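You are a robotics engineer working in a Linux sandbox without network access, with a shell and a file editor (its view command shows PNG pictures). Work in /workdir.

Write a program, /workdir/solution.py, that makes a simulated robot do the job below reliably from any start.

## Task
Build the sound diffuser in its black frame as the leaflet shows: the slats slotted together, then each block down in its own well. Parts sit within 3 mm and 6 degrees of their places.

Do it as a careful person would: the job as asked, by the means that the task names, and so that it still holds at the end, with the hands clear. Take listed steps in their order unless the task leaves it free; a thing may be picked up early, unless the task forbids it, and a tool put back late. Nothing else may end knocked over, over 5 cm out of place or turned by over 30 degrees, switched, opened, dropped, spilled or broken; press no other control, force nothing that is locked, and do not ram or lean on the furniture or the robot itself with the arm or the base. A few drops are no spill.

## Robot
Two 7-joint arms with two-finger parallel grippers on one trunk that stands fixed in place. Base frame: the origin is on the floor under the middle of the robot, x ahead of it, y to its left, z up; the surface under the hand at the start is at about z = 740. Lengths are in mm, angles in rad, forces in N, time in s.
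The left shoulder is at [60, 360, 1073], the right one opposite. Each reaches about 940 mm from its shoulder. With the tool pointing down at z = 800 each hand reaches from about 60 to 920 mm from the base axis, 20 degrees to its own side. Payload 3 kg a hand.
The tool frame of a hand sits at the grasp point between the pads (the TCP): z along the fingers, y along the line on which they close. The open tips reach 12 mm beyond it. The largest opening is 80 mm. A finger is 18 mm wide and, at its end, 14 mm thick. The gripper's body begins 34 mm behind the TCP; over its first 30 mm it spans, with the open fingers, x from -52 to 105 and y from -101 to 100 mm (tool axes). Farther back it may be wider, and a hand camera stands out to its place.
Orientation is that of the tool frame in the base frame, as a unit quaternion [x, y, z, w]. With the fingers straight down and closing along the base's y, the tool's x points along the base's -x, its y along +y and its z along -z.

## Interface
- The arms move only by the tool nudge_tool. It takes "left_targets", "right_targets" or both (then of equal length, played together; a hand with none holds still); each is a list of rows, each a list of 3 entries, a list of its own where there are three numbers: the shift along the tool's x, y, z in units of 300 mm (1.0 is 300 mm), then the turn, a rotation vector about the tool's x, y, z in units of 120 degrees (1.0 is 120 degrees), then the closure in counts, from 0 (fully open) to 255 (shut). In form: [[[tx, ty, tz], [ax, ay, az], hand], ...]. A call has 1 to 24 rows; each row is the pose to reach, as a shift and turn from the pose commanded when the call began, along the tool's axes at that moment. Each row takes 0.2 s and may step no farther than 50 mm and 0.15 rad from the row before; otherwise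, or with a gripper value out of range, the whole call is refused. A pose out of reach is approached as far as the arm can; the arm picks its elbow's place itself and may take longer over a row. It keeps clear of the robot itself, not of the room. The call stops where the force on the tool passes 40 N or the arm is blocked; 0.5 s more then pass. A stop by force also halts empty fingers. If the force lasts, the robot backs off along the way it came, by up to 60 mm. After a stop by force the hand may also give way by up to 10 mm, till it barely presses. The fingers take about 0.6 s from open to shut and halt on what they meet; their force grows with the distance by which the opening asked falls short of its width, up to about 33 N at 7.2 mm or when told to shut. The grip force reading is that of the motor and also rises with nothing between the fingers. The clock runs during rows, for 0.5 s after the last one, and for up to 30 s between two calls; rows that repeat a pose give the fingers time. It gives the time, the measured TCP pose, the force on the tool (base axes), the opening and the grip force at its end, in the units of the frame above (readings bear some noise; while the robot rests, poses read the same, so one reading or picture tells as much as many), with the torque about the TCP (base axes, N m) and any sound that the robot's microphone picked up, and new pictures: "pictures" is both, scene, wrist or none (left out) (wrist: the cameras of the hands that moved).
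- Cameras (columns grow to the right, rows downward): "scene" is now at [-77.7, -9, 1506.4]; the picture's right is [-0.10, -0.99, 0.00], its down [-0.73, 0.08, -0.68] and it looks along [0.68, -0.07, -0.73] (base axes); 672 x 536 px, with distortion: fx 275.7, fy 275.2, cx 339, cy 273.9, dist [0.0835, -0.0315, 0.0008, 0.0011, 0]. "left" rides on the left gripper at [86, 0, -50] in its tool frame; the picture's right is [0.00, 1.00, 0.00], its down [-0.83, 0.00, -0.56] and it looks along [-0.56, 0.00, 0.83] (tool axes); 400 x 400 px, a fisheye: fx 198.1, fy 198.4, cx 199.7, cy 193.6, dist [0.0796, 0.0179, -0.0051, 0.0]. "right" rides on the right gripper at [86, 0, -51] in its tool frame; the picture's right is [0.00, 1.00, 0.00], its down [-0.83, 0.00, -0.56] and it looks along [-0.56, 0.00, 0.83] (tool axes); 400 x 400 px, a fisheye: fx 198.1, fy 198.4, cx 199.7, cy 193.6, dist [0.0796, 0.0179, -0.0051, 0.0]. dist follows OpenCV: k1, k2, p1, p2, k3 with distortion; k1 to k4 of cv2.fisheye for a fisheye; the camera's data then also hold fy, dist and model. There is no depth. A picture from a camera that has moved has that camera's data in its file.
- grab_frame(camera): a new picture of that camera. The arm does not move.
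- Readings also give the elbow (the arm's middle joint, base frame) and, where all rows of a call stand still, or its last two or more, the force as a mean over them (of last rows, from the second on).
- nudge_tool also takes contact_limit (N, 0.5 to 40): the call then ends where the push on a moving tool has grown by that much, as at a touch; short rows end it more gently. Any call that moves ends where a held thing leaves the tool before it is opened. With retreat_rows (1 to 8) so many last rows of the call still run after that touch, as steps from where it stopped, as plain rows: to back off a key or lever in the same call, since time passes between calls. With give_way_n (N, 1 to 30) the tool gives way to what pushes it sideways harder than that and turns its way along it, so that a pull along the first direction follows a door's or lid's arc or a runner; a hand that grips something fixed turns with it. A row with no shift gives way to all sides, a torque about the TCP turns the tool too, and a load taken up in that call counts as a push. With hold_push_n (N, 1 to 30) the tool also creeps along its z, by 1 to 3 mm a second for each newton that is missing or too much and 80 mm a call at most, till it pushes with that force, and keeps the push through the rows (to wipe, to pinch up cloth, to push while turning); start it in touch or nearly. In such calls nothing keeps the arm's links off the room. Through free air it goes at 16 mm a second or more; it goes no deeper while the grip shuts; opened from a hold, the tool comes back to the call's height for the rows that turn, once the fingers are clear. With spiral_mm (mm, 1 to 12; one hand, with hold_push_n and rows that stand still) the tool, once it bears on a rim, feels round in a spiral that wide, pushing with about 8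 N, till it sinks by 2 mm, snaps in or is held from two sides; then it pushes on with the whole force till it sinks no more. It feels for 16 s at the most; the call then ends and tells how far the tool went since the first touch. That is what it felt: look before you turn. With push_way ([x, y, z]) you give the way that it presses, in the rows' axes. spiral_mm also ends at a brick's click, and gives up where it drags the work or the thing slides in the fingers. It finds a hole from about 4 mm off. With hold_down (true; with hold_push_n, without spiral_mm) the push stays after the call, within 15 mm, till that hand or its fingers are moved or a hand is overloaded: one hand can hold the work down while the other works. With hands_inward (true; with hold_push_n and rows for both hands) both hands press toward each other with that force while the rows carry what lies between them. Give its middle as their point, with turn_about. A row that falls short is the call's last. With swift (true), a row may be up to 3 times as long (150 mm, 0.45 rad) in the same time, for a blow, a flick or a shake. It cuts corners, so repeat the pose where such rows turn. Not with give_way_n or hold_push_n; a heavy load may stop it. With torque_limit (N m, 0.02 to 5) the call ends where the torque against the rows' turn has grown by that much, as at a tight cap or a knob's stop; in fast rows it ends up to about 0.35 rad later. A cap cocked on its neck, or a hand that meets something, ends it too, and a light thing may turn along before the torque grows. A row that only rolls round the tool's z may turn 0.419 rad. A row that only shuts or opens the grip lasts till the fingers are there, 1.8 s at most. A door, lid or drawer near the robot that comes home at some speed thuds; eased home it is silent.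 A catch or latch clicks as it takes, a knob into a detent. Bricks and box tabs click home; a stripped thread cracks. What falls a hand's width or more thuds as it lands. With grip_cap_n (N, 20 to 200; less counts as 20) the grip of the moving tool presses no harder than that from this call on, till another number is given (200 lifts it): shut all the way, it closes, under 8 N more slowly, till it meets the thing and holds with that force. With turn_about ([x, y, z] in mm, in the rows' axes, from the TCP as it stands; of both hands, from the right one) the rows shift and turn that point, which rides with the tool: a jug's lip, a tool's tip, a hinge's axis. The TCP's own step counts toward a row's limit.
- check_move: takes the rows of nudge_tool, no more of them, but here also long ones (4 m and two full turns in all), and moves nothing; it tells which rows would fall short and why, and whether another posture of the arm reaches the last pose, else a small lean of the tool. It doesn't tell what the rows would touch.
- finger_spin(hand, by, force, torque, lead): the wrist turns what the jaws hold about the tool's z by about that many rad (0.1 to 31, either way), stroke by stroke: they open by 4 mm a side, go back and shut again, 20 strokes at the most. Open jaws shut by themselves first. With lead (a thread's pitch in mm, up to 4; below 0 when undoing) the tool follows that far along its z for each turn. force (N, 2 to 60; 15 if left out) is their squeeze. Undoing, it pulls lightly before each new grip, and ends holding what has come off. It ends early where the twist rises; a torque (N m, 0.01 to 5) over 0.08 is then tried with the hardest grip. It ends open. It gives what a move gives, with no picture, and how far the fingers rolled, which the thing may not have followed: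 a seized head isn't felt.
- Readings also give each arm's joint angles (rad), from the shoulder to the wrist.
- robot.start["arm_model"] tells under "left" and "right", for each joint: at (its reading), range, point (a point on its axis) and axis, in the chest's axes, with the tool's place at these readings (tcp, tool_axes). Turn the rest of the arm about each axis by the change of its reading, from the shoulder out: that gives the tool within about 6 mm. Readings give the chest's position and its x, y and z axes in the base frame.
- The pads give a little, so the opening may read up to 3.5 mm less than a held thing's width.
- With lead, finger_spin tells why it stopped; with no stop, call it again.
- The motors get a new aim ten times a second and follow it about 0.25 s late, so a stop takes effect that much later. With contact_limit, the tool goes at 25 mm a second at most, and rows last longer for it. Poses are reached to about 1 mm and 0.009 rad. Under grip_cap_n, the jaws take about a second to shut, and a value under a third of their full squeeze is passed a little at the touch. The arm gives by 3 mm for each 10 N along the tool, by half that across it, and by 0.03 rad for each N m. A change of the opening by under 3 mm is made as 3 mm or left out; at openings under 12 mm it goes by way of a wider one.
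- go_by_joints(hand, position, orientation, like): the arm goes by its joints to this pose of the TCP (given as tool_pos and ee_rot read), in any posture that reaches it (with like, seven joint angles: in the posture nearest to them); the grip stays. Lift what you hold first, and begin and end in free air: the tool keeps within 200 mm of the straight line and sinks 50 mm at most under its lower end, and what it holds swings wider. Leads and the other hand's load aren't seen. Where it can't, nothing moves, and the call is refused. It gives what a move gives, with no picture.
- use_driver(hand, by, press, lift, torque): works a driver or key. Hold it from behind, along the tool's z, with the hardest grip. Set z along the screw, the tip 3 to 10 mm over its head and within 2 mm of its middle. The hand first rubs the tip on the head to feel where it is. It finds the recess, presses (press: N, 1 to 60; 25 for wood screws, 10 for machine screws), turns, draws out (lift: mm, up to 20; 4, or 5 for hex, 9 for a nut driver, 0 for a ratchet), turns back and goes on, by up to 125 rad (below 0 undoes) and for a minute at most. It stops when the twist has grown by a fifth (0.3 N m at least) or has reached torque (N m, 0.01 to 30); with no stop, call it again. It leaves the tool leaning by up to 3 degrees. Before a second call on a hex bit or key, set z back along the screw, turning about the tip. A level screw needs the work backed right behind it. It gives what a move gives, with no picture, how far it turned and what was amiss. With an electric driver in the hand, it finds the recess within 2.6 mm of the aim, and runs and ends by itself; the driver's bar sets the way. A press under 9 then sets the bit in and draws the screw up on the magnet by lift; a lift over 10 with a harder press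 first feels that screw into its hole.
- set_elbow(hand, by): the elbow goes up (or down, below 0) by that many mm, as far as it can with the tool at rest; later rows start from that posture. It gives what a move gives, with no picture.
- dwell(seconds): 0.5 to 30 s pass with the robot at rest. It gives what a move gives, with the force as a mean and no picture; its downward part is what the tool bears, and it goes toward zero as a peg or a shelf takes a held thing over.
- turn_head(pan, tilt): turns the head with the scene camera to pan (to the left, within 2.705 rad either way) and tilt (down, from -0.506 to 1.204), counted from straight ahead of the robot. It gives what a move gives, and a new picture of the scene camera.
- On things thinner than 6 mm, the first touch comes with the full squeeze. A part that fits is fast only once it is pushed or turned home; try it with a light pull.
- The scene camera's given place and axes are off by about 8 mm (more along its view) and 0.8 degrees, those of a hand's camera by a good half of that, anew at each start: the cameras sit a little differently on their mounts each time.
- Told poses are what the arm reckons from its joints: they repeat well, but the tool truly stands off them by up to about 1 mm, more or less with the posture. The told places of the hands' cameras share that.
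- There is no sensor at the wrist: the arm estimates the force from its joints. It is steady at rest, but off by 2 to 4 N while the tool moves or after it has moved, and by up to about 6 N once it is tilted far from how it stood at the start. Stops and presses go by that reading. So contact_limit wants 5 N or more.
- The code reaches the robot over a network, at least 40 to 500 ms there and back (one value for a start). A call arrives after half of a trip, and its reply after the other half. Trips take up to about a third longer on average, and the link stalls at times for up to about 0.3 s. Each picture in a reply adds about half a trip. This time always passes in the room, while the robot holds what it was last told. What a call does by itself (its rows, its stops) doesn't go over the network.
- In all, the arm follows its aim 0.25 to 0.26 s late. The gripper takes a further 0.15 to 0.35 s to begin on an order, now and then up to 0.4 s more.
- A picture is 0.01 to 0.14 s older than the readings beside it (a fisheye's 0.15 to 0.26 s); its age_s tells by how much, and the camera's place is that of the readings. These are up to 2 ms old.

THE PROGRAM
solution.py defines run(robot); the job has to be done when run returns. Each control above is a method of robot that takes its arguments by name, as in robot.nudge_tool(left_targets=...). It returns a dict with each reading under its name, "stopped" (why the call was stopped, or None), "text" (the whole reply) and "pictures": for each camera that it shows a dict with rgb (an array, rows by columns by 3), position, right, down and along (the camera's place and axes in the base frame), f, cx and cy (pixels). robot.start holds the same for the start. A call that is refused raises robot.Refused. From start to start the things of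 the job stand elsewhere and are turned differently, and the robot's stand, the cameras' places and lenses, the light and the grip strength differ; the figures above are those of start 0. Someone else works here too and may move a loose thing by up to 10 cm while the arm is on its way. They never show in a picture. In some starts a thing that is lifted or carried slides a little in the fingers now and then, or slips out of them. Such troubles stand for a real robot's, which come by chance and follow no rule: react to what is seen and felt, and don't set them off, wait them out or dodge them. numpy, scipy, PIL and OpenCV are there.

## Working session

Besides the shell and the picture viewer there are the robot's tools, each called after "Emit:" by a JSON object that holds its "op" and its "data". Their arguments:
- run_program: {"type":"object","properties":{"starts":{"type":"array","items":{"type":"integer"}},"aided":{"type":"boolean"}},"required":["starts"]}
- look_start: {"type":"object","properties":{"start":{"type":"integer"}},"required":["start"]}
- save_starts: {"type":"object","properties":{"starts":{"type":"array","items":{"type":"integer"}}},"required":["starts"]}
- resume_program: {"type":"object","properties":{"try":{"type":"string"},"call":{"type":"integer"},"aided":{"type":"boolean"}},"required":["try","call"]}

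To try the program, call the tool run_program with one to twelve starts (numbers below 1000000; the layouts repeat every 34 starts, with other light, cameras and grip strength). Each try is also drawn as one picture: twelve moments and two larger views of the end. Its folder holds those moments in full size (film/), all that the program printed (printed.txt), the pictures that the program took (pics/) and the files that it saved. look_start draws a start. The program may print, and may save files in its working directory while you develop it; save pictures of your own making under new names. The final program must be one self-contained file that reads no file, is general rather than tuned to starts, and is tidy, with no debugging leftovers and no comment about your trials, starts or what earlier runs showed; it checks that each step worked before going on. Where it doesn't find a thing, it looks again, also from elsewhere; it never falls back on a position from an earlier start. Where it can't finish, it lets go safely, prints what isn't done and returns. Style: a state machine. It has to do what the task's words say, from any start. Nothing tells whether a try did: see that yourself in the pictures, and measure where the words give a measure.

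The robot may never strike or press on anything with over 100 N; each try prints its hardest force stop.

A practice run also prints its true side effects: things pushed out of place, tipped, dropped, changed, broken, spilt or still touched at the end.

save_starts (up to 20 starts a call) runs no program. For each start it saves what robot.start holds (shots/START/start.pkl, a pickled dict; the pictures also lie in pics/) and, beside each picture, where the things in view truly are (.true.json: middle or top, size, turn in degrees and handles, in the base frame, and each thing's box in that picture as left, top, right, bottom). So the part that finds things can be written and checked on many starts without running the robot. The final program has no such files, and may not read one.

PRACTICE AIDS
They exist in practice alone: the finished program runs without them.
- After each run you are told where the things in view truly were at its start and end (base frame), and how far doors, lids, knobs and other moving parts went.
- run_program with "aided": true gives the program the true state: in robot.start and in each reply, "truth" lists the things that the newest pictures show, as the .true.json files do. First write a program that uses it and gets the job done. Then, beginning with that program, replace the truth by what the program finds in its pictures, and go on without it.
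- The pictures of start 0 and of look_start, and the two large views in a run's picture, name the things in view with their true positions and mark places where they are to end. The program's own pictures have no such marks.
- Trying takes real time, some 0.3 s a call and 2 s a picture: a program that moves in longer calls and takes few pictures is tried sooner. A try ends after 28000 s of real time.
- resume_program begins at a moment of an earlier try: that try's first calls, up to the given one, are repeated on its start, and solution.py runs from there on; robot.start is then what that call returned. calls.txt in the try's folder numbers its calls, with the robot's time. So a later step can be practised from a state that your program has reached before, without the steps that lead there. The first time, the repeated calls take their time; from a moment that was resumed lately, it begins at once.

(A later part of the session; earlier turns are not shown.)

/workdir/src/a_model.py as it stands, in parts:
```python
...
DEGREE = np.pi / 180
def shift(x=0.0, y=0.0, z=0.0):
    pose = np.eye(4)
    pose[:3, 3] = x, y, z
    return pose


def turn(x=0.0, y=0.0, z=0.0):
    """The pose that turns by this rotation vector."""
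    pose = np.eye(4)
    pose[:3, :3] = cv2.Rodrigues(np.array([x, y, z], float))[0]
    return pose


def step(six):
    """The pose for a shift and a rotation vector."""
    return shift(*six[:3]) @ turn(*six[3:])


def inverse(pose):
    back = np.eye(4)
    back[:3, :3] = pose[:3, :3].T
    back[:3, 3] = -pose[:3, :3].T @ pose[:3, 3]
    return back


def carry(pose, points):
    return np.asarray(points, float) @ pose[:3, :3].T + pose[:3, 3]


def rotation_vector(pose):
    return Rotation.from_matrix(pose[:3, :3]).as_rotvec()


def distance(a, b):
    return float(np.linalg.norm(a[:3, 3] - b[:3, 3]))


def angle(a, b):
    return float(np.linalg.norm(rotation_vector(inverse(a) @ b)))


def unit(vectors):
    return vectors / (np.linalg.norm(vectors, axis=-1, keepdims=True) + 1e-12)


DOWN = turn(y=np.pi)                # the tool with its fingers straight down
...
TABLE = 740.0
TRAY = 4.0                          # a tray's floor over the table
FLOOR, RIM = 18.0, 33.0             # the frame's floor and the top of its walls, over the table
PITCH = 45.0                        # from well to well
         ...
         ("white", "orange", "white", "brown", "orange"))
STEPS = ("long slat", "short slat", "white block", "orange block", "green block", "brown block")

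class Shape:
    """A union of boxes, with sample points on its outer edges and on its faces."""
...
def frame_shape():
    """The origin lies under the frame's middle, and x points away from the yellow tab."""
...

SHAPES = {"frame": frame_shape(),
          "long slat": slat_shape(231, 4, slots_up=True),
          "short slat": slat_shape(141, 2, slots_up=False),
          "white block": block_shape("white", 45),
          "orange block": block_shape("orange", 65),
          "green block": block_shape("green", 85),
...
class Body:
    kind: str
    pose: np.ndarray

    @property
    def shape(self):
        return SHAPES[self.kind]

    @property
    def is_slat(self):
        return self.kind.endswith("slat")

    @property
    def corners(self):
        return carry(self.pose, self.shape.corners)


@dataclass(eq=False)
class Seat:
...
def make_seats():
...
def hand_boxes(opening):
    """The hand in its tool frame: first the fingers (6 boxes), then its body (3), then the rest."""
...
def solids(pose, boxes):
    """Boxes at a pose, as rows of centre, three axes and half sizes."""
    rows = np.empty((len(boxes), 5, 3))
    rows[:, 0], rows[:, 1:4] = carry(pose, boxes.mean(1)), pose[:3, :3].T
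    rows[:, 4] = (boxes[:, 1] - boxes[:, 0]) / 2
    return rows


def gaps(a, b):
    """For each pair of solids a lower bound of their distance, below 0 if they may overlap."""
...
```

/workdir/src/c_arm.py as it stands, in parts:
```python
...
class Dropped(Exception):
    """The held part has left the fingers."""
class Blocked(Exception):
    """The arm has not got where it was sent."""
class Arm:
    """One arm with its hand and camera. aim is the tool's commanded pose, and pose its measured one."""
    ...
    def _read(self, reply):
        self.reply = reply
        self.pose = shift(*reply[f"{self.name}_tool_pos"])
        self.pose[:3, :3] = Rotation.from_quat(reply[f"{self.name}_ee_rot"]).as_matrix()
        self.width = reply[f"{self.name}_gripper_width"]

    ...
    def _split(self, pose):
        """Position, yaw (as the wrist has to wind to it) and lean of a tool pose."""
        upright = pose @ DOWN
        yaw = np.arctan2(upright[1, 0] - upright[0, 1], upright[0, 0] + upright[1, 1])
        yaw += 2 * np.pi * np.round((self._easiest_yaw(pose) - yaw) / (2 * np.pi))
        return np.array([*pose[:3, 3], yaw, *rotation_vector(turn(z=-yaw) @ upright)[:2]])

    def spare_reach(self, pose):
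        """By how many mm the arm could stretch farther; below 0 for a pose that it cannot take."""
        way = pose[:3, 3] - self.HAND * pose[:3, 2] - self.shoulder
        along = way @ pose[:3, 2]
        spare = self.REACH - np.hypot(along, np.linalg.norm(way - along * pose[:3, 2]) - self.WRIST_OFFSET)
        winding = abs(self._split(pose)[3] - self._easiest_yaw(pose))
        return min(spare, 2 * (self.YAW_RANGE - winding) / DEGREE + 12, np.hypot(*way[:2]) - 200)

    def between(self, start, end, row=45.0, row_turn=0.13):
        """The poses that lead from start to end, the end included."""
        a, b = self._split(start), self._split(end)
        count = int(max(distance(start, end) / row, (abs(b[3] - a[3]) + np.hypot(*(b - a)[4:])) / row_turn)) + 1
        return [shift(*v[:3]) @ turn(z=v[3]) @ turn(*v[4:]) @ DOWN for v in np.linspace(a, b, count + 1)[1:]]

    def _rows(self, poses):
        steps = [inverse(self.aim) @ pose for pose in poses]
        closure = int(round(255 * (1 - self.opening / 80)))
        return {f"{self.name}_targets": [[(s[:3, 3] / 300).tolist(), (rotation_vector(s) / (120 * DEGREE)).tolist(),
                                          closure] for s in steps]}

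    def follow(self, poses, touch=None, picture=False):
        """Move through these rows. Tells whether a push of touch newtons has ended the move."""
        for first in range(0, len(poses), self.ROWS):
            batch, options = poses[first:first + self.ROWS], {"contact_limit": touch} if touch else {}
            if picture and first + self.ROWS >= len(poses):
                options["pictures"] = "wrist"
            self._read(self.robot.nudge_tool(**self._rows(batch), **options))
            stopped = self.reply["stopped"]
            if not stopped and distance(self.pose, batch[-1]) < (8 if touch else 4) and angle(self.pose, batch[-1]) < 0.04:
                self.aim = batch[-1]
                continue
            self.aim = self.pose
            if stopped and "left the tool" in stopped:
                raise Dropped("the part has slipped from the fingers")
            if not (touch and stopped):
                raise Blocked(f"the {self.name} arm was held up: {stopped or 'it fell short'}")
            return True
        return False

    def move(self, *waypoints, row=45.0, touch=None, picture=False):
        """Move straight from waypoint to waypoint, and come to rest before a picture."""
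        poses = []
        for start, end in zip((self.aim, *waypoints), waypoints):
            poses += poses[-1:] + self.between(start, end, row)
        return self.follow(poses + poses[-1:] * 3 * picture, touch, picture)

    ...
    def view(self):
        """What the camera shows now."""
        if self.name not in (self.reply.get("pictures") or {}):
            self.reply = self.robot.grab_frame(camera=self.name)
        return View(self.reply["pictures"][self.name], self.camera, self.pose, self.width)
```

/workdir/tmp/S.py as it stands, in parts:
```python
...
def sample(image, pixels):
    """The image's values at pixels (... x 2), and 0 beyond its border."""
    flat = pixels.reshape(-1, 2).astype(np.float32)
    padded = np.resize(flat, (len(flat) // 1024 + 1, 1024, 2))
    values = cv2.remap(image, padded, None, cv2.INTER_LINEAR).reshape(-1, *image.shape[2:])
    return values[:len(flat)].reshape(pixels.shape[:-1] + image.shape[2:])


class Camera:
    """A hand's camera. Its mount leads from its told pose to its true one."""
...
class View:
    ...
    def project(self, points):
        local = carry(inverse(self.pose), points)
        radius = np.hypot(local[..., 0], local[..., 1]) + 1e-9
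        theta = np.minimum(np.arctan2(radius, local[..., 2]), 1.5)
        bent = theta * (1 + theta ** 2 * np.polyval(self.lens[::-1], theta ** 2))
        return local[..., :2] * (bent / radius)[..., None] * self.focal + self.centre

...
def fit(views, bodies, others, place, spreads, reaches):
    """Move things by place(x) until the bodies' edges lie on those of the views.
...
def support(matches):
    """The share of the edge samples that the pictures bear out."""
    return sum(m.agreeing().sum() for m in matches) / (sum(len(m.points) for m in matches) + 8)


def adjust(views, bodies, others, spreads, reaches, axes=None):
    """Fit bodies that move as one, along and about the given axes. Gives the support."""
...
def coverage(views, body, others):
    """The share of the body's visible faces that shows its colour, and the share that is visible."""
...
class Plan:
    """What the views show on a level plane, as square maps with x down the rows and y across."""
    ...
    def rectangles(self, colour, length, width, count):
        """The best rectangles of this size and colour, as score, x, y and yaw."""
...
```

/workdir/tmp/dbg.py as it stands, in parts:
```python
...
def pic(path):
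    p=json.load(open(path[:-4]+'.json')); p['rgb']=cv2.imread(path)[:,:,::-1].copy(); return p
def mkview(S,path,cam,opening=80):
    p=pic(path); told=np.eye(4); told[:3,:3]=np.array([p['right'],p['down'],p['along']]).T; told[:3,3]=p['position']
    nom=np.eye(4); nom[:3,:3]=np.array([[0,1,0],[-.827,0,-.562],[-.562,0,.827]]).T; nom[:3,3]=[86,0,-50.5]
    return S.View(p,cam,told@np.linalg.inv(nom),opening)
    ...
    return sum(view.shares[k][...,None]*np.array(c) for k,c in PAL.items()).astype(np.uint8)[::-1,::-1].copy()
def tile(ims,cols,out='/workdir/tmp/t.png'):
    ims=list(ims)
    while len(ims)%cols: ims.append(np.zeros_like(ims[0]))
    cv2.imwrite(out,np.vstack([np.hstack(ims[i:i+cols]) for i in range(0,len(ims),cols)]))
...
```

Emit:
{"op": "run_program", "data": {"starts": [0]}}

```text
start 0: the program ran to its end; ended at 351 s after 121 calls; force stops 0; side effects: none; picture: runs/008_start0/film.png
truly, at the start (base frame, mm): long slat middle [684.0, 255.0, 758.0], turned -90.0 degrees; long slat middle [720.0, 255.0, 758.0], turned -90.0 degrees; short slat middle [540.0, 255.0, 758.0], turned -90.0 degrees; short slat middle [576.0, 255.0, 758.0], turned -90.0 degrees; short slat middle [612.0, 255.0, 758.0], turned -90.0 degrees; short slat middle [648.0, 255.0, 758.0], turned -90.0 degrees; white wooden block middle [565.0, -387.0, 766.0], turned -91.0 degrees; white wooden block middle [400.0, -272.0, 762.0], turned -42.0 degrees; white wooden block middle [495.0, -251.0, 762.0], turned 53.0 degrees; white wooden block middle [635.0, -389.0, 766.0], turned -91.0 degrees; orange wooden block middle [636.0, -319.0, 776.0], turned -91.0 degrees; orange wooden block middle [637.0, -249.0, 776.0], turned -91.0 degrees; orange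 wooden block middle [705.0, -390.0, 776.0], turned -91.0 degrees; orange wooden block middle [706.0, -320.0, 776.0], turned -91.0 degrees; green wooden block middle [707.0, -250.0, 786.0], turned -91.0 degrees; green wooden block middle [775.0, -392.0, 786.0], turned -91.0 degrees
truly, at the end (base frame, mm): long slat middle [684.0, 255.0, 758.0], turned -90.0 degrees; long slat middle [720.0, 255.0, 758.0], turned -90.0 degrees; short slat middle [540.0, 255.0, 758.0], turned -90.0 degrees; short slat middle [576.0, 255.0, 758.0], turned -90.0 degrees; short slat middle [612.0, 255.0, 758.0], turned -90.0 degrees; short slat middle [648.0, 255.0, 758.0], turned -90.0 degrees; white wooden block middle [565.0, -387.0, 766.0], turned -91.0 degrees; white wooden block middle [400.0, -272.0, 762.0], turned -42.0 degrees; white wooden block middle [495.0, -251.0, 762.0], turned 53.0 degrees; white wooden block middle [635.0, -389.0, 766.0], turned -91.0 degrees; orange wooden block middle [636.0, -319.0, 776.0], turned -91.0 degrees; orange wooden block middle [637.0, -249.0, 776.0], turned -91.0 degrees; orange wooden block middle [705.0, -390.0, 776.0], turned -91.0 degrees; orange wooden block middle [706.0, -320.0, 776.0], turned -91.0 degrees; green wooden block middle [707.0, -250.0, 786.0], turned -91.0 degrees; green wooden block middle [775.0, -392.0, 786.0], turned -91.0 degrees
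   -0.11]
1 [-0.49 -0.22 -0.5   0.    0.11 -0.11] [-0.49 -0.12  0.8   0.    0.11 -0.11] [ 0.31  0.08  0.    0.    0.11 -0.11]
1 [ 0.08  0.46  0.    0.16 -0.16  0.16] [-0.02 -0.77  0.5  -0.24  0.41  0.16] [-0.52 -0.67  0.2  -0.24  0.41  0.16]
2 [ 0.5  -0.05 -0.1   0.   -0.23 -0.23] [ 0.16 -0.15  0.4  -0.    0.    0.23] [ 0.06 -0.05 -0.5  -0.    0.    0.23]
2 [ 0.15 -0.25 -0.2  -0.16 -0.   -0.  ] [ 0.25  0.49  0.1   0.16  0.   -0.08] [ 0.15  0.59  0.    0.16  0.   -0.08]
2 [-0.34  0.26  0.3  -0.16  0.    0.16] [ 0.46  0.06 -0.1  -0.16 -0.   -0.  ] [ 0.46  0.06 -0.2  -0.16 -0.   -0.  ]
2 [ 0.16 -0.13  0.2   0.   -0.11  0.  ] [-0.04 -0.07 -0.3  -0.23 -0.11  0.23] [-0.14  0.03  0.1  -0.23 -0.11  0.23]
2 [ 0.23  0.3  -0.2   0.08  0.08  0.16] [ 0.1   0.1  -0.1   0.08 -0.08 -0.16] [ 0.2  -0.3  -0.2   0.08 -0.08 -0.16]
2 [-0.18  0.14 -0.2  -0.08  0.08 -0.  ] [-0.28 -0.26 -0.3  -0.08  0.08  0.16] [-0.28 -0.56  0.   -0.08  0.08  0.16]
2 [-0.16  0.2  -0.2  -0.08  0.08  0.16] [-0.09  0.2   0.1  -0.08 -0.08 -0.16] [ 0.21 -0.1  -0.3  -0.08 -0.08 -0.16]
2 [ 0.43 -0.43  0.   -0.11 -0.11  0.34] [ 0.35  0.07  0.1  -0.11 -0.23  0.11] [ 0.05 -0.13  0.1  -0.11 -0.23  0.11]
3 [-0.22  0.28 -0.1   0.11  0.11  0.  ] [-0.12  0.48  0.1   0.11  0.11 -0.23] [ 0.08  0.08  0.4   0.11  0.11 -0.23]
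3 [ 0.53 -0.37 -0.2   0.   -0.16  0.16] [-0.31  0.23  0.    0.    0.16 -0.  ] [-0.58  0.03 -0.5   0.    0.32 -0.  ]
3 [-0.36  0.25  0.   -0.08 -0.08  0.16] [0.09 0.23 0.1  0.   0.16 0.16] [-0.11  0.63 -0.2   0.    0.16 -0.  ]
3 [-0.22  0.02 -0.4  -0.23 -0.11  0.11] [ 0.18  0.32 -0.1  -0.23 -0.11 -0.23] [ 0.18  0.02 -0.3  -0.23 -0.11 -0.23]
3 [-0.12 -0.22 -0.1  -0.16  0.16 -0.  ] [ 0.03  0.06 -0.4  -0.08 -0.08 -0.  ] [ 0.23 -0.14 -0.3  -0.08 -0.08 -0.  ]
3 [-0.04 -0.46 -0.3  -0.23  0.   -0.  ] [ 0.16  0.04 -0.4  -0.23  0.   -0.  ] [ 0.26  0.04 -0.5  -0.23  0.   -0.  ]
3 [ 0.08  0.53  0.4   0.24  0.24 -0.  ] [ 0.18 -0.31  0.2  -0.08  0.24  0.16] [ 0.08 -0.81  0.2  -0.08  0.24  0.16]
3 [ 0.26 -0.45  0.3  -0.08 -0.08 -0.  ] [-0.48  0.05  0.1  -0.08  0.24  0.16] [-0.78 -0.25 -0.2  -0.08  0.24  0.16]
0 rms [0.32 0.28 0.32 0.18 0.11 0.24] [0.32 0.28 0.32 0.18 0.11 0.24] [0.3  0.27 0.42 0.18 0.11 0.24]
1 rms [0.46 0.28 0.21 0.12 0.13 0.15] [0.42 0.33 0.35 0.16 0.25 0.14] [0.38 0.36 0.32 0.16 0.19 0.13]
2 rms [0.3  0.25 0.19 0.1  0.11 0.18] [0.26 0.22 0.22 0.13 0.1  0.16] [0.23 0.31 0.23 0.13 0.1  0.16]
3 rms [0.27 0.36 0.26 0.16 0.14 0.09] [0.23 0.26 0.22 0.13 0.16 0.15] [0.37 0.38 0.35 0.13 0.19 0.14]
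```

```bash
cd /workdir; python3 - <<'E'
import re
s=open('src/c_arm.py').read()
a=s.index('    def follow('); b=s.index('    def move(')
s=s[:a]+'''    def can_pass(self, waypoints):
        """Does the robot itself find these poses in reach, one after the other?"""
        poses = [pose for start, end in zip((self.aim, *waypoints), waypoints)
                 for pose in self.between(start, end, row=400, row_turn=1.0)]
        try:
            return "fall short" not in self.robot.check_move(**self._rows(poses[-24:]))["text"]
        except self.robot.Refused:
            return False

    def follow(self, poses, touch=None, picture=False):
        """Move through these rows. Tells whether a push of touch newtons has ended the move."""
        for first in range(0, len(poses), self.ROWS):
            batch, options = poses[first:first + self.ROWS], {"contact_limit": touch} if touch else {}
            if picture and first + self.ROWS >= len(poses):
                options["pictures"] = "wrist"
            self._read(self.robot.nudge_tool(**self._rows(batch), **options))
            stopped = self.reply["stopped"]
            if stopped and "as much as was asked" in stopped:
                line = [pose for start, end in zip((self.aim, *batch), batch)
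                        for pose in self.between(start, end, row=0.3, row_turn=0.003)]
                self.aim = min(line, key=lambda pose: distance(pose, self.pose) + 100 * angle(pose, self.pose))
                return True
            if stopped or distance(self.pose, batch[-1]) > (9 if touch else 4) or angle(self.pose, batch[-1]) > 0.05:
                self.aim = self.pose
                if stopped and "left the tool" in stopped:
                    raise Dropped("the part has slipped from the fingers")
                raise Blocked(f"the {self.name} arm was held up: {stopped or 'it fell short'}")
            self.aim = batch[-1]
            if not touch and distance(batch[0], batch[-1]) > 20:
                # Rows are relative, so the reckoned aim is drawn toward the readings in free air.
                error = inverse(self.aim) @ self.pose
                self.aim = self.aim @ step(0.25 * np.append(error[:3, 3], rotation_vector(error)))
        return False

'''+s[b:]
open('src/c_arm.py','w').write(s)
s=open('src/a_model.py').read()
s=s.replace('''SHAPES = {"frame": frame_shape(),
''','''SHAPES = {"frame": frame_shape(),
          "leaflet": Shape("white", [((0, 10), (-210, 210), (0, 310))], spacing=50.0),
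''')
s=s.replace('''def unit(vectors):''','''def level(pose, height):
    """The pose at this height, with nothing but its yaw."""
    return shift(pose[0, 3], pose[1, 3], height) @ turn(z=np.arctan2(pose[1, 0], pose[0, 0]))


def unit(vectors):''')
s=s.replace('''    @property
    def corners(self):
        return carry(self.pose, self.shape.corners)
''','''    @property
    def corners(self):
        return carry(self.pose, self.shape.corners)

    @property
    def hull(self):
        return solids(self.pose, self.shape.hull)

    def equal_poses(self):
        """All poses that describe the part as it stands."""
        if self.is_slat:
            return [self.pose, self.pose @ turn(z=np.pi)]
        return [self.pose @ turn(x=flip) @ turn(z=k * np.pi / 2) for flip in (0, np.pi) for k in range(4)]
''')
open('src/a_model.py','w').write(s)
E
cat > src/d_bench.py <<'E'
# ---------------------------------------------------------------------------------------------
# What is known of the table
# ---------------------------------------------------------------------------------------------

class Bench:
    """The frame with its seats, the leaflet behind it, and the parts that are still loose."""

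    def __init__(self):
        self.frame = self.leaflet = None
        self.seats, self.loose, self.views = make_seats(), [], []

    @property
    def seated(self):
        return [seat.part for seat in self.seats if seat.part]

    @property
    def bodies(self):
        return [body for body in (self.frame, self.leaflet) if body] + self.seated + self.loose

    @property
    def open_seats(self):
        return [seat for seat in self.seats if not seat.part]

    @property
    def missing(self):
        return Counter(seat.kind for seat in self.open_seats) - Counter(part.kind for part in self.loose)

    def ceiling(self, held=None):
        """The height above which nothing is in the way."""
        tops = [part.corners[:, 2].max() for part in self.seated + self.loose if part is not held]
        return max([TABLE + TRAY + SHAPES["brown block"].size[2]] + tops) + 20

    def set_frame(self, pose):
        self.frame = self.frame or Body("frame", pose)
        self.frame.pose = pose
        for seat in self.seats:
            if seat.part:
                seat.part.pose = pose @ seat.pose

    def track_frame(self, views, play=3.0, reaches=(5, 3, 2, 2)):
        """Fit the frame and its slats to the views. Gives the support."""
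        before = level(self.frame.pose, TABLE)
        self.set_frame(before)
        fitted = [self.frame] + [part for part in self.seated if part.is_slat]
        found = adjust(views, fitted, self.bodies, [play, play, play / 4, 0.002, 0.002, play / 300], reaches)
        self.set_frame(self.frame.pose if found > 0.45 else before)
        return found

    def find_frame(self, views):
        """Seek the frame anywhere in the views. Its yellow tab tells the way round."""
        best, best_pose = 0.45, None
        plan = Plan(views, views[0].tool[:2, 3], 400, TABLE + RIM)
        for _, x, y, yaw in plan.rectangles("black", *SHAPES["frame"].size[1::-1], count=4):
            ways = [shift(x, y, TABLE) @ turn(z=yaw + side * np.pi / 2) for side in (-1, 1)]
            tab = [(across, along, RIM) for across in (-78, -74, -70) for along in (-15, 0, 15)]
            self.set_frame(max(ways, key=lambda way: 0.02 * way[0, 0] + np.mean(
                [sample(view.shares["yellow"], view.project(carry(way, tab))) for view in views])))
            found = self.track_frame(views, play=20.0, reaches=(8, 5, 3, 2, 2))
            if found > best:
                best, best_pose = found, self.frame.pose
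        if best_pose is not None:
            self.set_frame(level(best_pose, TABLE))
        return best_pose is not None

    def calibrate(self, views):
        """Find how the views' camera sits on its mount, from what it shows of the frame."""
        camera, pose = views[0].camera, level(self.frame.pose, TABLE)

        def place(x):
            camera.mount = step(x[:6])
            self.set_frame(pose @ step([*x[6:8], 0, 0, 0, x[8]]))

        spreads = [5, 5, 5, 0.01, 0.01, 0.01, 15, 15, 0.03]
        return support(fit(views, [self.frame], self.bodies, place, spreads, (12, 8, 5, 3, 2, 2))[0]) > 0.55

    def find_leaflet(self, views):
        """The leaflet leans back behind the frame. Its foot is where the table turns white."""
        x, y = np.meshgrid(np.arange(110.0, 420, 3), np.arange(-330.0, 331, 6), indexing="ij")
        points = carry(self.frame.pose, np.stack([x, y, np.zeros_like(x)], -1))
        white = np.mean([sample(view.shares["white"], view.project(points)) for view in views], 0) > 0.4
        rows = np.flatnonzero(white.sum(1) > 25)
        if len(rows):
            middle = y[0, white[rows[0]:rows[0] + 6].any(0)]
            foot = shift(x[rows[0], 0], (middle.min() + middle.max()) / 2)
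            self.leaflet = Body("leaflet", self.frame.pose @ foot @ turn(y=28 * DEGREE))

    # -- parts --

    def examine(self, views, part, spreads, reaches=(5, 3, 2)):
        """Fit a part to the views that show it best. Gives a mark of how well they bear it out."""
        def nearness(view):
            way = part.pose[:3, 3] - view.pose[:3, 3]
            return sample(view.clear, view.project(part.corners)).mean() / np.linalg.norm(way)

        views = sorted(views, key=nearness)[-3:]
        edges = adjust(views, [part], self.bodies, spreads, reaches)
        return edges * min(coverage(views, part, self.bodies)[0] / 0.6, 1)

    def has_gone(self, views, part):
        """Do the views plainly show something else where the part was?"""
        coloured, seen = coverage(views, part, self.bodies)
        return seen > 0.3 and coloured < 0.25

    def seat_error(self, seat, part):
        """How far the part's farthest corner is from its place."""
        corners = carry(self.frame.pose @ seat.pose, part.shape.corners)
        return min(np.linalg.norm(carry(pose, part.shape.corners) - corners, axis=1).max()
                   for pose in part.equal_poses())

    def occupy(self, seat, part):
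        seat.part, part.pose = part, self.frame.pose @ seat.pose
        self.loose = [other for other in self.loose if other is not part]

    def _guesses(self, views, kind, anyhow):
        """Where parts of this kind may be: upright on the table, or anyhow and on anything."""
        shape, guesses = SHAPES[kind], []
        places = [(self.frame.pose[:2, 3] + (-20, side * 300), 400, TABLE + TRAY / 2) for side in (-1, 1)]
        rests = [np.eye(4)]
        if anyhow:
            places += [(self.frame.pose[:2, 3], 220, TABLE + height) for height in (FLOOR, RIM + 7, 65, 95)]
            rests += [turn(x=np.pi / 2)] if kind.endswith("slat") else [turn(y=np.pi / 2)]
        for (middle, radius, floor), rest in itertools.product(places, rests):
            length, width, height = np.round(np.abs(rest[:3, :3]) @ shape.size)
            plan = Plan(views, middle, radius, floor + height)
            for score, x, y, yaw in plan.rectangles(shape.colour, length, width, self.missing[kind] + 2):
                guesses.append((score, Body(kind, shift(x, y, floor + height / 2) @ turn(z=yaw) @ rest)))
        return [part for _, part in sorted(guesses, key=lambda guess: -guess[0])]

    def _is_free(self, part):
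        others = [other.hull for other in self.seated + self.loose if other is not part]
        return not others or gaps(part.hull, np.concatenate(others)).min() > -3

    def find_parts(self, views, anyhow):
        """Seek the missing parts: tall ones first, since they hide others."""
        kinds = sorted(self.missing, key=lambda kind: (-SHAPES[kind].size[2], -SHAPES[kind].size[0]))
        guesses = [part for kind in kinds for part in self._guesses(views, kind, anyhow)]
        spreads = [6, 6, 6, 0.15, 0.15, 0.1] if anyhow else [5, 5, 2.5, 0.002, 0.002, 0.1]
        for needed in (0.7, 0.55, 0.42):
            for part in guesses:
                if self.missing[part.kind] and part not in self.loose and self._is_free(part):
                    if self.examine(views, part, spreads) > needed and self._is_free(part):
                        self.loose.append(part)
        for part in list(self.loose):
            self.examine(views, part, spreads, (3, 2))

    def free_spots(self, part):
        """Places on the bare table, in front of the frame, with room for the part and a hand."""
        plan = Plan(self.views, self.frame.pose[:2, 3] - (200, 0), 620, TABLE)
        bare = cv2.blur(plan.share("wood"), (int((part.shape.size[0] + 70) / plan.CELL),) * 2)
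        others = np.concatenate([body.hull for body in self.bodies if body is not part])
        spots = []
        for row, column in itertools.product(range(0, len(bare), 25), repeat=2):
            x, y = plan.middle + (np.array([row, column]) - plan.half) * plan.CELL
            if bare[row, column] > 0.85 and 350 < x < self.frame.pose[0, 3] + 100:
                pose = level(shift(x, y) @ level(self.frame.pose, 0) @ shift(*-self.frame.pose[:3, 3]), 0)
                pose[:3, 3] = x, y, TABLE + part.shape.size[2] / 2
                room = gaps(solids(pose, part.shape.hull), others).min()
                if room > 50:
                    spots.append((min(room, 130) - 0.1 * distance(pose, part.pose)
                                  - 0.1 * distance(pose, self.frame.pose), pose))
        return [pose for _, pose in sorted(spots, key=lambda spot: -spot[0])]


E
python3 - <<'E'
s=open('/workdir/src/d_bench.py').read()
s=s.replace('''                pose = level(shift(x, y) @ level(self.frame.pose, 0) @ shift(*-self.frame.pose[:3, 3]), 0)
                pose[:3, 3] = x, y, TABLE + part.shape.size[2] / 2
''','''                pose = level(self.frame.pose, TABLE + part.shape.size[2] / 2)
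                pose[:2, 3] = x, y
''')
open('/workdir/src/d_bench.py','w').write(s)
E
cat > src/e_plan.py <<'E'
# ---------------------------------------------------------------------------------------------
# Planning
# ---------------------------------------------------------------------------------------------

@dataclass(eq=False)
class Move:
    """A part's way from start to goal. grip is the tool's pose in the part's axes."""
    arm: Arm
    part: Body
    start: np.ndarray
    goal: np.ndarray
    grip: np.ndarray
    opening: float
    cost: float
    blockers: list
    seat: Seat = None


def grips(kind):
    """The ways to hold an upright part by its top, each with its cost."""
    size = SHAPES[kind].size
    if kind.endswith("slat"):
        quarters, depths = (0, 2), (17,)
        offsets = [x for x in (0, -PITCH, PITCH, -2 * PITCH, 2 * PITCH) if abs(x) < size[0] / 2 - 20]
    else:
        quarters, depths, offsets = range(4), (22, 14), (0, -6, 6)
    for quarter, depth, offset, degrees in itertools.product(quarters, depths, offsets, range(-45, 46, 5)):
        lean = degrees * DEGREE
        tip = 12 * np.cos(lean) + 9 * abs(np.sin(lean))
        cost = abs(degrees) / 10 + 12 * abs(offset) / size[0] + (depths[0] - depth) / 16
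        yield cost, turn(z=quarter * np.pi / 2) @ shift(offset, 0, size[2] / 2 - depth + tip) @ turn(y=lean) @ DOWN


def lowest_points(rows):
    """The height of the lowest corner of each solid."""
    return rows[:, 0, 2] - (np.abs(rows[:, 1:4, 2]) * rows[:, 4]).sum(1)


def raised(tool, ceiling, boxes):
    """The tool pose, lifted till these solids (in tool axes) are all above the ceiling."""
    corners = boxes[:, 0] @ tool[2, :3] - (np.abs(boxes[:, 1:4] @ tool[2, :3]) * boxes[:, 4]).sum(1)
    return shift(z=max(ceiling - tool[2, 3] - corners.min(), 0)) @ tool


def load(part=None, grip=None):
    """The solids that move with the tool, in its axes."""
    hand = solids(np.eye(4), hand_boxes(80))
    return hand if part is None else np.concatenate([hand, solids(inverse(grip), part.shape.hull)])


class Planner:
    """Chooses part, arm and grip so that the arm reaches both ends and the hand touches nothing."""
    MARGINS = np.array([2.5] * 6 + [7.0] * 7)           # for the hand's boxes
    DETOUR = 12.0                                       # the cost of moving a part one more time
    RELEASE = 10.0                                      # the fingers open by that much to let go

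    def __init__(self, bench, arms):
        self.bench, self.arms = bench, arms

    def in_the_way(self, part, pose, tool, opening):
        """The loose parts that hinder a hand with the part at this pose; None if a fixed thing does."""
        hand = solids(tool, hand_boxes(opening))
        lowest = lowest_points(hand)
        if (lowest[:6].min() < carry(pose, part.shape.corners)[:, 2].min() + 2 or lowest[6:].min() < TABLE + 16
                or gaps(hand[6:], solids(pose, part.shape.hull)).min() < 4):
            return None
        way_up = np.concatenate([solids(shift(z=height) @ pose, part.shape.hull) for height in (8, 30, 60)])
        blockers = []
        for body in self.bench.bodies:
            if body is not part and distance(body.pose, tool) < 450:
                boxes = solids(body.pose, body.shape.boxes) if body.kind == "frame" else body.hull
                loose = body in self.bench.loose
                if (gaps(hand, boxes).min(1) < self.MARGINS).any() or (loose and gaps(way_up, boxes).min() < -2):
                    if not loose:
                        return None
                    blockers.append(body)
        return blockers

    def _strain(self, arm, tool, part, grip):
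        """The cost of reaching a tool pose and the place above it."""
        spare = min(arm.spare_reach(pose) for pose in (tool, raised(tool, self.ceiling, load(part, grip))))
        return np.inf if spare < 10 else max(40 - spare, 0) / 12

    def moves(self, parts, goal, seat=None, count=6):
        """The cheapest moves that bring one of the parts to the goal."""
        self.ceiling = self.bench.ceiling()
        found, width = [], parts[0].shape.size[1]
        ends = [(cost + self._strain(arm, goal @ grip, parts[0], grip), arm, grip)
                for cost, grip in grips(parts[0].kind) for arm in self.arms if arm.spare_reach(goal @ grip) > 10]
        for cost, arm, grip in sorted(ends, key=lambda end: end[0]):
            if cost >= (found[-1].cost if len(found) == count else np.inf):
                break
            at_goal = self.in_the_way(parts[0], goal, goal @ grip, width + self.RELEASE)
            for part in parts if at_goal is not None else ():
                for start in part.equal_poses():
                    tool = start @ grip
                    if tool[2, 2] > -0.5 or abs(tool[2, 1]) > 0.45:
                        continue
                    total = (cost + self._strain(arm, tool, part, grip) + arm.winding(tool, goal @ grip) / 4
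                             + distance(tool, arm.home) / 1000)
                    for extra, opening in ((0, width + 20), (1, width + 11)) if total < np.inf else ():
                        at_start = self.in_the_way(part, start, tool, opening)
                        if at_start is not None:
                            blockers = [body for body in dict.fromkeys(at_start + at_goal) if body is not part]
                            found.append(Move(arm, part, start, goal, grip, opening,
                                              total + extra + self.DETOUR * len(blockers), blockers, seat))
                            if not blockers:
                                break
            found = sorted(found, key=lambda move: move.cost)[:count]
        return found

    def is_feasible(self, move):
        low = [pose @ move.grip for pose in (move.start, move.goal)]
        high = [raised(pose, self.ceiling, load(move.part, move.grip)) for pose in low]
        return move.arm.can_pass([high[0], low[0], high[0], high[1], low[1]])

    def _first_step(self, moves, depth):
        """What to do first for the cheapest feasible move: the move itself, or clearing its way."""
        for move in moves:
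            if not move.blockers:
                if self.is_feasible(move):
                    return move
            elif depth:
                first = self.put_aside(move.blockers[0], depth - 1)
                if first:
                    return first
        return None

    def put_aside(self, part, depth=1, onward=None):
        """A move to a free spot; with onward, to one from where the part can go on to that seat."""
        for spot in self.bench.free_spots(part)[:40:2]:
            if onward:
                before, part.pose = part.pose, spot
                goes_on = self.moves([part], self.bench.frame.pose @ onward.pose, count=1)
                part.pose = before
                if not goes_on or goes_on[0].cost > 5:
                    continue
            first = self._first_step(self.moves([part], spot, count=3), depth)
            if first:
                return first
        return None

    def next_move(self):
        """The next move in the leaflet's present step, or None."""
        seats = [seat for seat in self.bench.open_seats if seat.kind == self.bench.open_seats[0].kind]
        parts = [part for part in self.bench.loose if part.kind == seats[0].kind]
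        for seat in seats if parts else ():
            first = self._first_step(self.moves(parts, self.bench.frame.pose @ seat.pose, seat), depth=2)
            for part in parts:
                first = first or self.put_aside(part, onward=seat)
            if first:
                return first
        return None


E
python3 - <<'E'
s=open('/workdir/src/c_arm.py').read()
s=s.replace('''    def between(self''','''    def winding(self, start, end):
        """How far the wrist has to turn from start to end."""
        return abs(self._split(end)[3] - self._split(start)[3])

    def between(self''')
open('/workdir/src/c_arm.py','w').write(s)
E
cat > tmp/t4.py <<'E'
# offline planner test on all layouts
import sys; sys.path.insert(0,'/workdir/tmp')
from dbg import *
import S
class Rob:
    Refused=KeyError
    def check_move(s,**k): return {'text':'ok'}
def world(n):
    r=Rob(); r.start=pickle.load(open(f'shots/{n}/start.pkl','rb'))
    th=json.load(open(f'shots/{n}/pics/000_scene.true.json'))['things']
    for f in glob.glob(f'shots/{n}/pics/*.true.json'):
        for t in json.load(open(f))['things']:
            if not any(np.allclose(t['centre'],u['centre']) for u in th): th.append(t)
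    b=S.Bench()
    for t in th: b.loose.append(S.Body(t['name'].replace(' wooden',''),S.shift(*t['centre'])@S.turn(z=np.radians(t['yaw']))))
    ls=[p for p in b.loose if p.is_slat]; cy=ls[0].pose[1,3]-295; cx=min(p.pose[0,3] for p in ls)+70
    b.set_frame(S.shift(cx,cy,740)); b.leaflet=S.Body('leaflet',S.shift(cx+226,cy,740)@S.turn(y=.49))
    b.loose=[p for p in b.loose if p.kind!='brown block']
    for d in (-80,0,80): b.loose.append(S.Body('brown block',S.shift(cx+179,cy+295+d,796.5)))
    k=0
    for kind,c in b.missing.items():
        for i in range(c):
            b.loose.append(S.Body(kind,S.shift(cx+170,cy-420-70*k,744+S.SHAPES[kind].size[2]/2))); k+=1
    return r,b,cx,cy,k
class FakePlan(S.Plan):
    def __init__(s,views,middle,radius,height): s.middle=np.asarray(middle,float); s.half=int(radius/s.CELL)
    def share(s,c):
        t=np.arange(-s.half,s.half+1)*s.CELL; x,y=np.meshgrid(s.middle[0]+t,s.middle[1]+t,indexing='ij')
        return ((x>280)&((x<CX-115)|(abs(y-CY)>460))&(abs(y)<600)).astype(np.float32)
S.Plan=FakePlan
for n in map(int,sys.argv[1:]):
    r,b,CX,CY,k=world(n); arms=[S.Arm(r,'left'),S.Arm(r,'right')]; P=S.Planner(b,arms); out=[]; t=time.time()
    while b.open_seats and len(out)<40:
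        m=P.next_move()
        if not m: out.append('STUCK'); break
        g=m.grip; lean=np.degrees(np.arcsin(-g[2,0])); yaw=np.degrees(m.arm._split(m.goal@g)[3])
        off=np.hypot(*g[:2,3])
        out.append(f"{m.arm.name[0].upper()}{m.part.kind[0]}{'' if m.seat else '>'+str(m.goal[:2,3].round().astype(int))}"+(f"/{lean:.0f}" if abs(lean)>1 else '')+(f"o{off:.0f}" if off>1 else '')+(f"y{yaw:.0f}" if abs(yaw)>1 else ''))
        if m.seat: b.occupy(m.seat,m.part)
        else: m.part.pose=m.goal
    print(n,(int(CX),int(CY)),k,f'{time.time()-t:.0f}s',' '.join(out))
E
cat src/[a-e]_*.py > tmp/S.py; python3 tmp/t4.py 0 3 27 7 10 20 8 23
```

```text
0 (610, -40) 1 11s Lb>[351  61] Lly-90 Lly-90 Ls Ls Lsy-180 Ls Rwy90 Rwy90 Rw Ro>[ 431 -339]y90 Rw Ro Ro Roy90 Ro Rgy180 Rgy90 Rg Lb Lb Lb
3 (660, 60) 1 12s Lb>[401 161]/5 Lly-90 Lly-90 Ls Ls Ls Ls/5 Lwy-90 Rw Rw Ro>[ 481 -239] Rw Ro Ro/10 Roy90 Ro Rg/25 Rgy90 Rg Lb Lb/5 Lb/10
27 (710, -140) 1 12s Lb>[451   1]/25 Ll/20o45y-90 Ll/15o45y-90 Ls/5 Ls/20 Ls/-25y-180 Ls/20o45 Rwy90 Rw Rw Ro>[ 531 -439] Rw Ro Ro Roy90 Ro Rg Rg/15y90 Rg/30 Rb Lb/30 Lb/40
7 (660, -140) 1 11s Lb>[401 -39]/15 Ll/10y-90 Lly-90 Lsy-180 Ls Ls/15 Ls/-30y-180 Rw Rw Rw Ro>[ 481 -439] Rw Ro Ro Roy90 Ro Rg Rgy90 Rg/10 Rb Lb/10 Lb/20
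10 (710, -90) 1 12s Lb>[451  11]/25 Ll/10y-90 Ll/5y-90 Ls Ls/5 Ls/-15y-180 Ls/-30y-180 Rw Rw Rw Ro>[ 531 -389] Rw Ro Ro Roy90 Ro Rg/5 Rg/15y90 Rg/25 Rb Lb/20 Lb/35
20 (710, -90) 1 12s Lb>[451  11]/25 Ll/10y-90 Ll/5y-90 Ls Ls/5 Ls/15 Ls/-35y-180 Rw Rw Rw Ro>[ 531 -389] Rw Ro Ro Roy90 Ro Rg/5 Rg/15y90 Rg/25 Rb Lb/20 Lb/35
8 (710, -40) 1 12s Lb>[451  61]/25 Ll/10y-90 Lly-90 Ls Ls Ls/5 Ls/-15y-180 Rw/5 Rw Rw Ro>[ 531 -339] Rw Ro Ro Roy90 Ro Rg/15 Rg/15y90 Rg/20 Rb Lb/20 Lb/30
23 (710, 10) 1 12s Lb>[451 111]/20 Lly-90 Lly-90 Lsy-180 Ls Lsy-180 Ls/5 Lw Rwy180 Rw Ro>[ 531 -289] Rw Ro Ro/10 Roy90 Ro Rg/25 Rg/15y90 Rg/20 Lb/5 Lb/20 Lb/25
```

```bash
cd /workdir; cat > tmp/t5.py <<'E'
import sys; sys.path.insert(0,'/workdir/tmp')
from dbg import *
import S, itertools
cam=S.Camera(); cam.mount=S.step([1.2,-.8,6.44,*np.radians([.48,.35,.24])])
ims=[]
for f,op in (('runs/006_start0/pics/020_left.png',80),('runs/007_start0/pics/295_left.png',38)):
    v=mkview(S,f,cam,op); sc=6
    im=cv2.resize(pic(f)['rgb'][:,:,::-1],None,fx=sc,fy=sc,interpolation=cv2.INTER_CUBIC)
    for b in S.hand_boxes(op)[:6]:
        c=np.array(list(itertools.product(*b.T)))
        for i in range(8):
            for j in range(i):
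                if (c[i]!=c[j]).sum()==1:
                    u=v.project(S.carry(v.tool,np.linspace(c[i],c[j],8)))
                    cv2.polylines(im,[((u+.5)*sc).astype(np.int32)],False,(0,0,255) if c[i][0]>0 and c[j][0]>0 else (0,200,255),1,cv2.LINE_AA)
    ims.append(im[::-1,::-1][20*sc:160*sc,30*sc:300*sc])
tile(ims,1)
E
python3 tmp/t5.py
```

```text
(no output)
```

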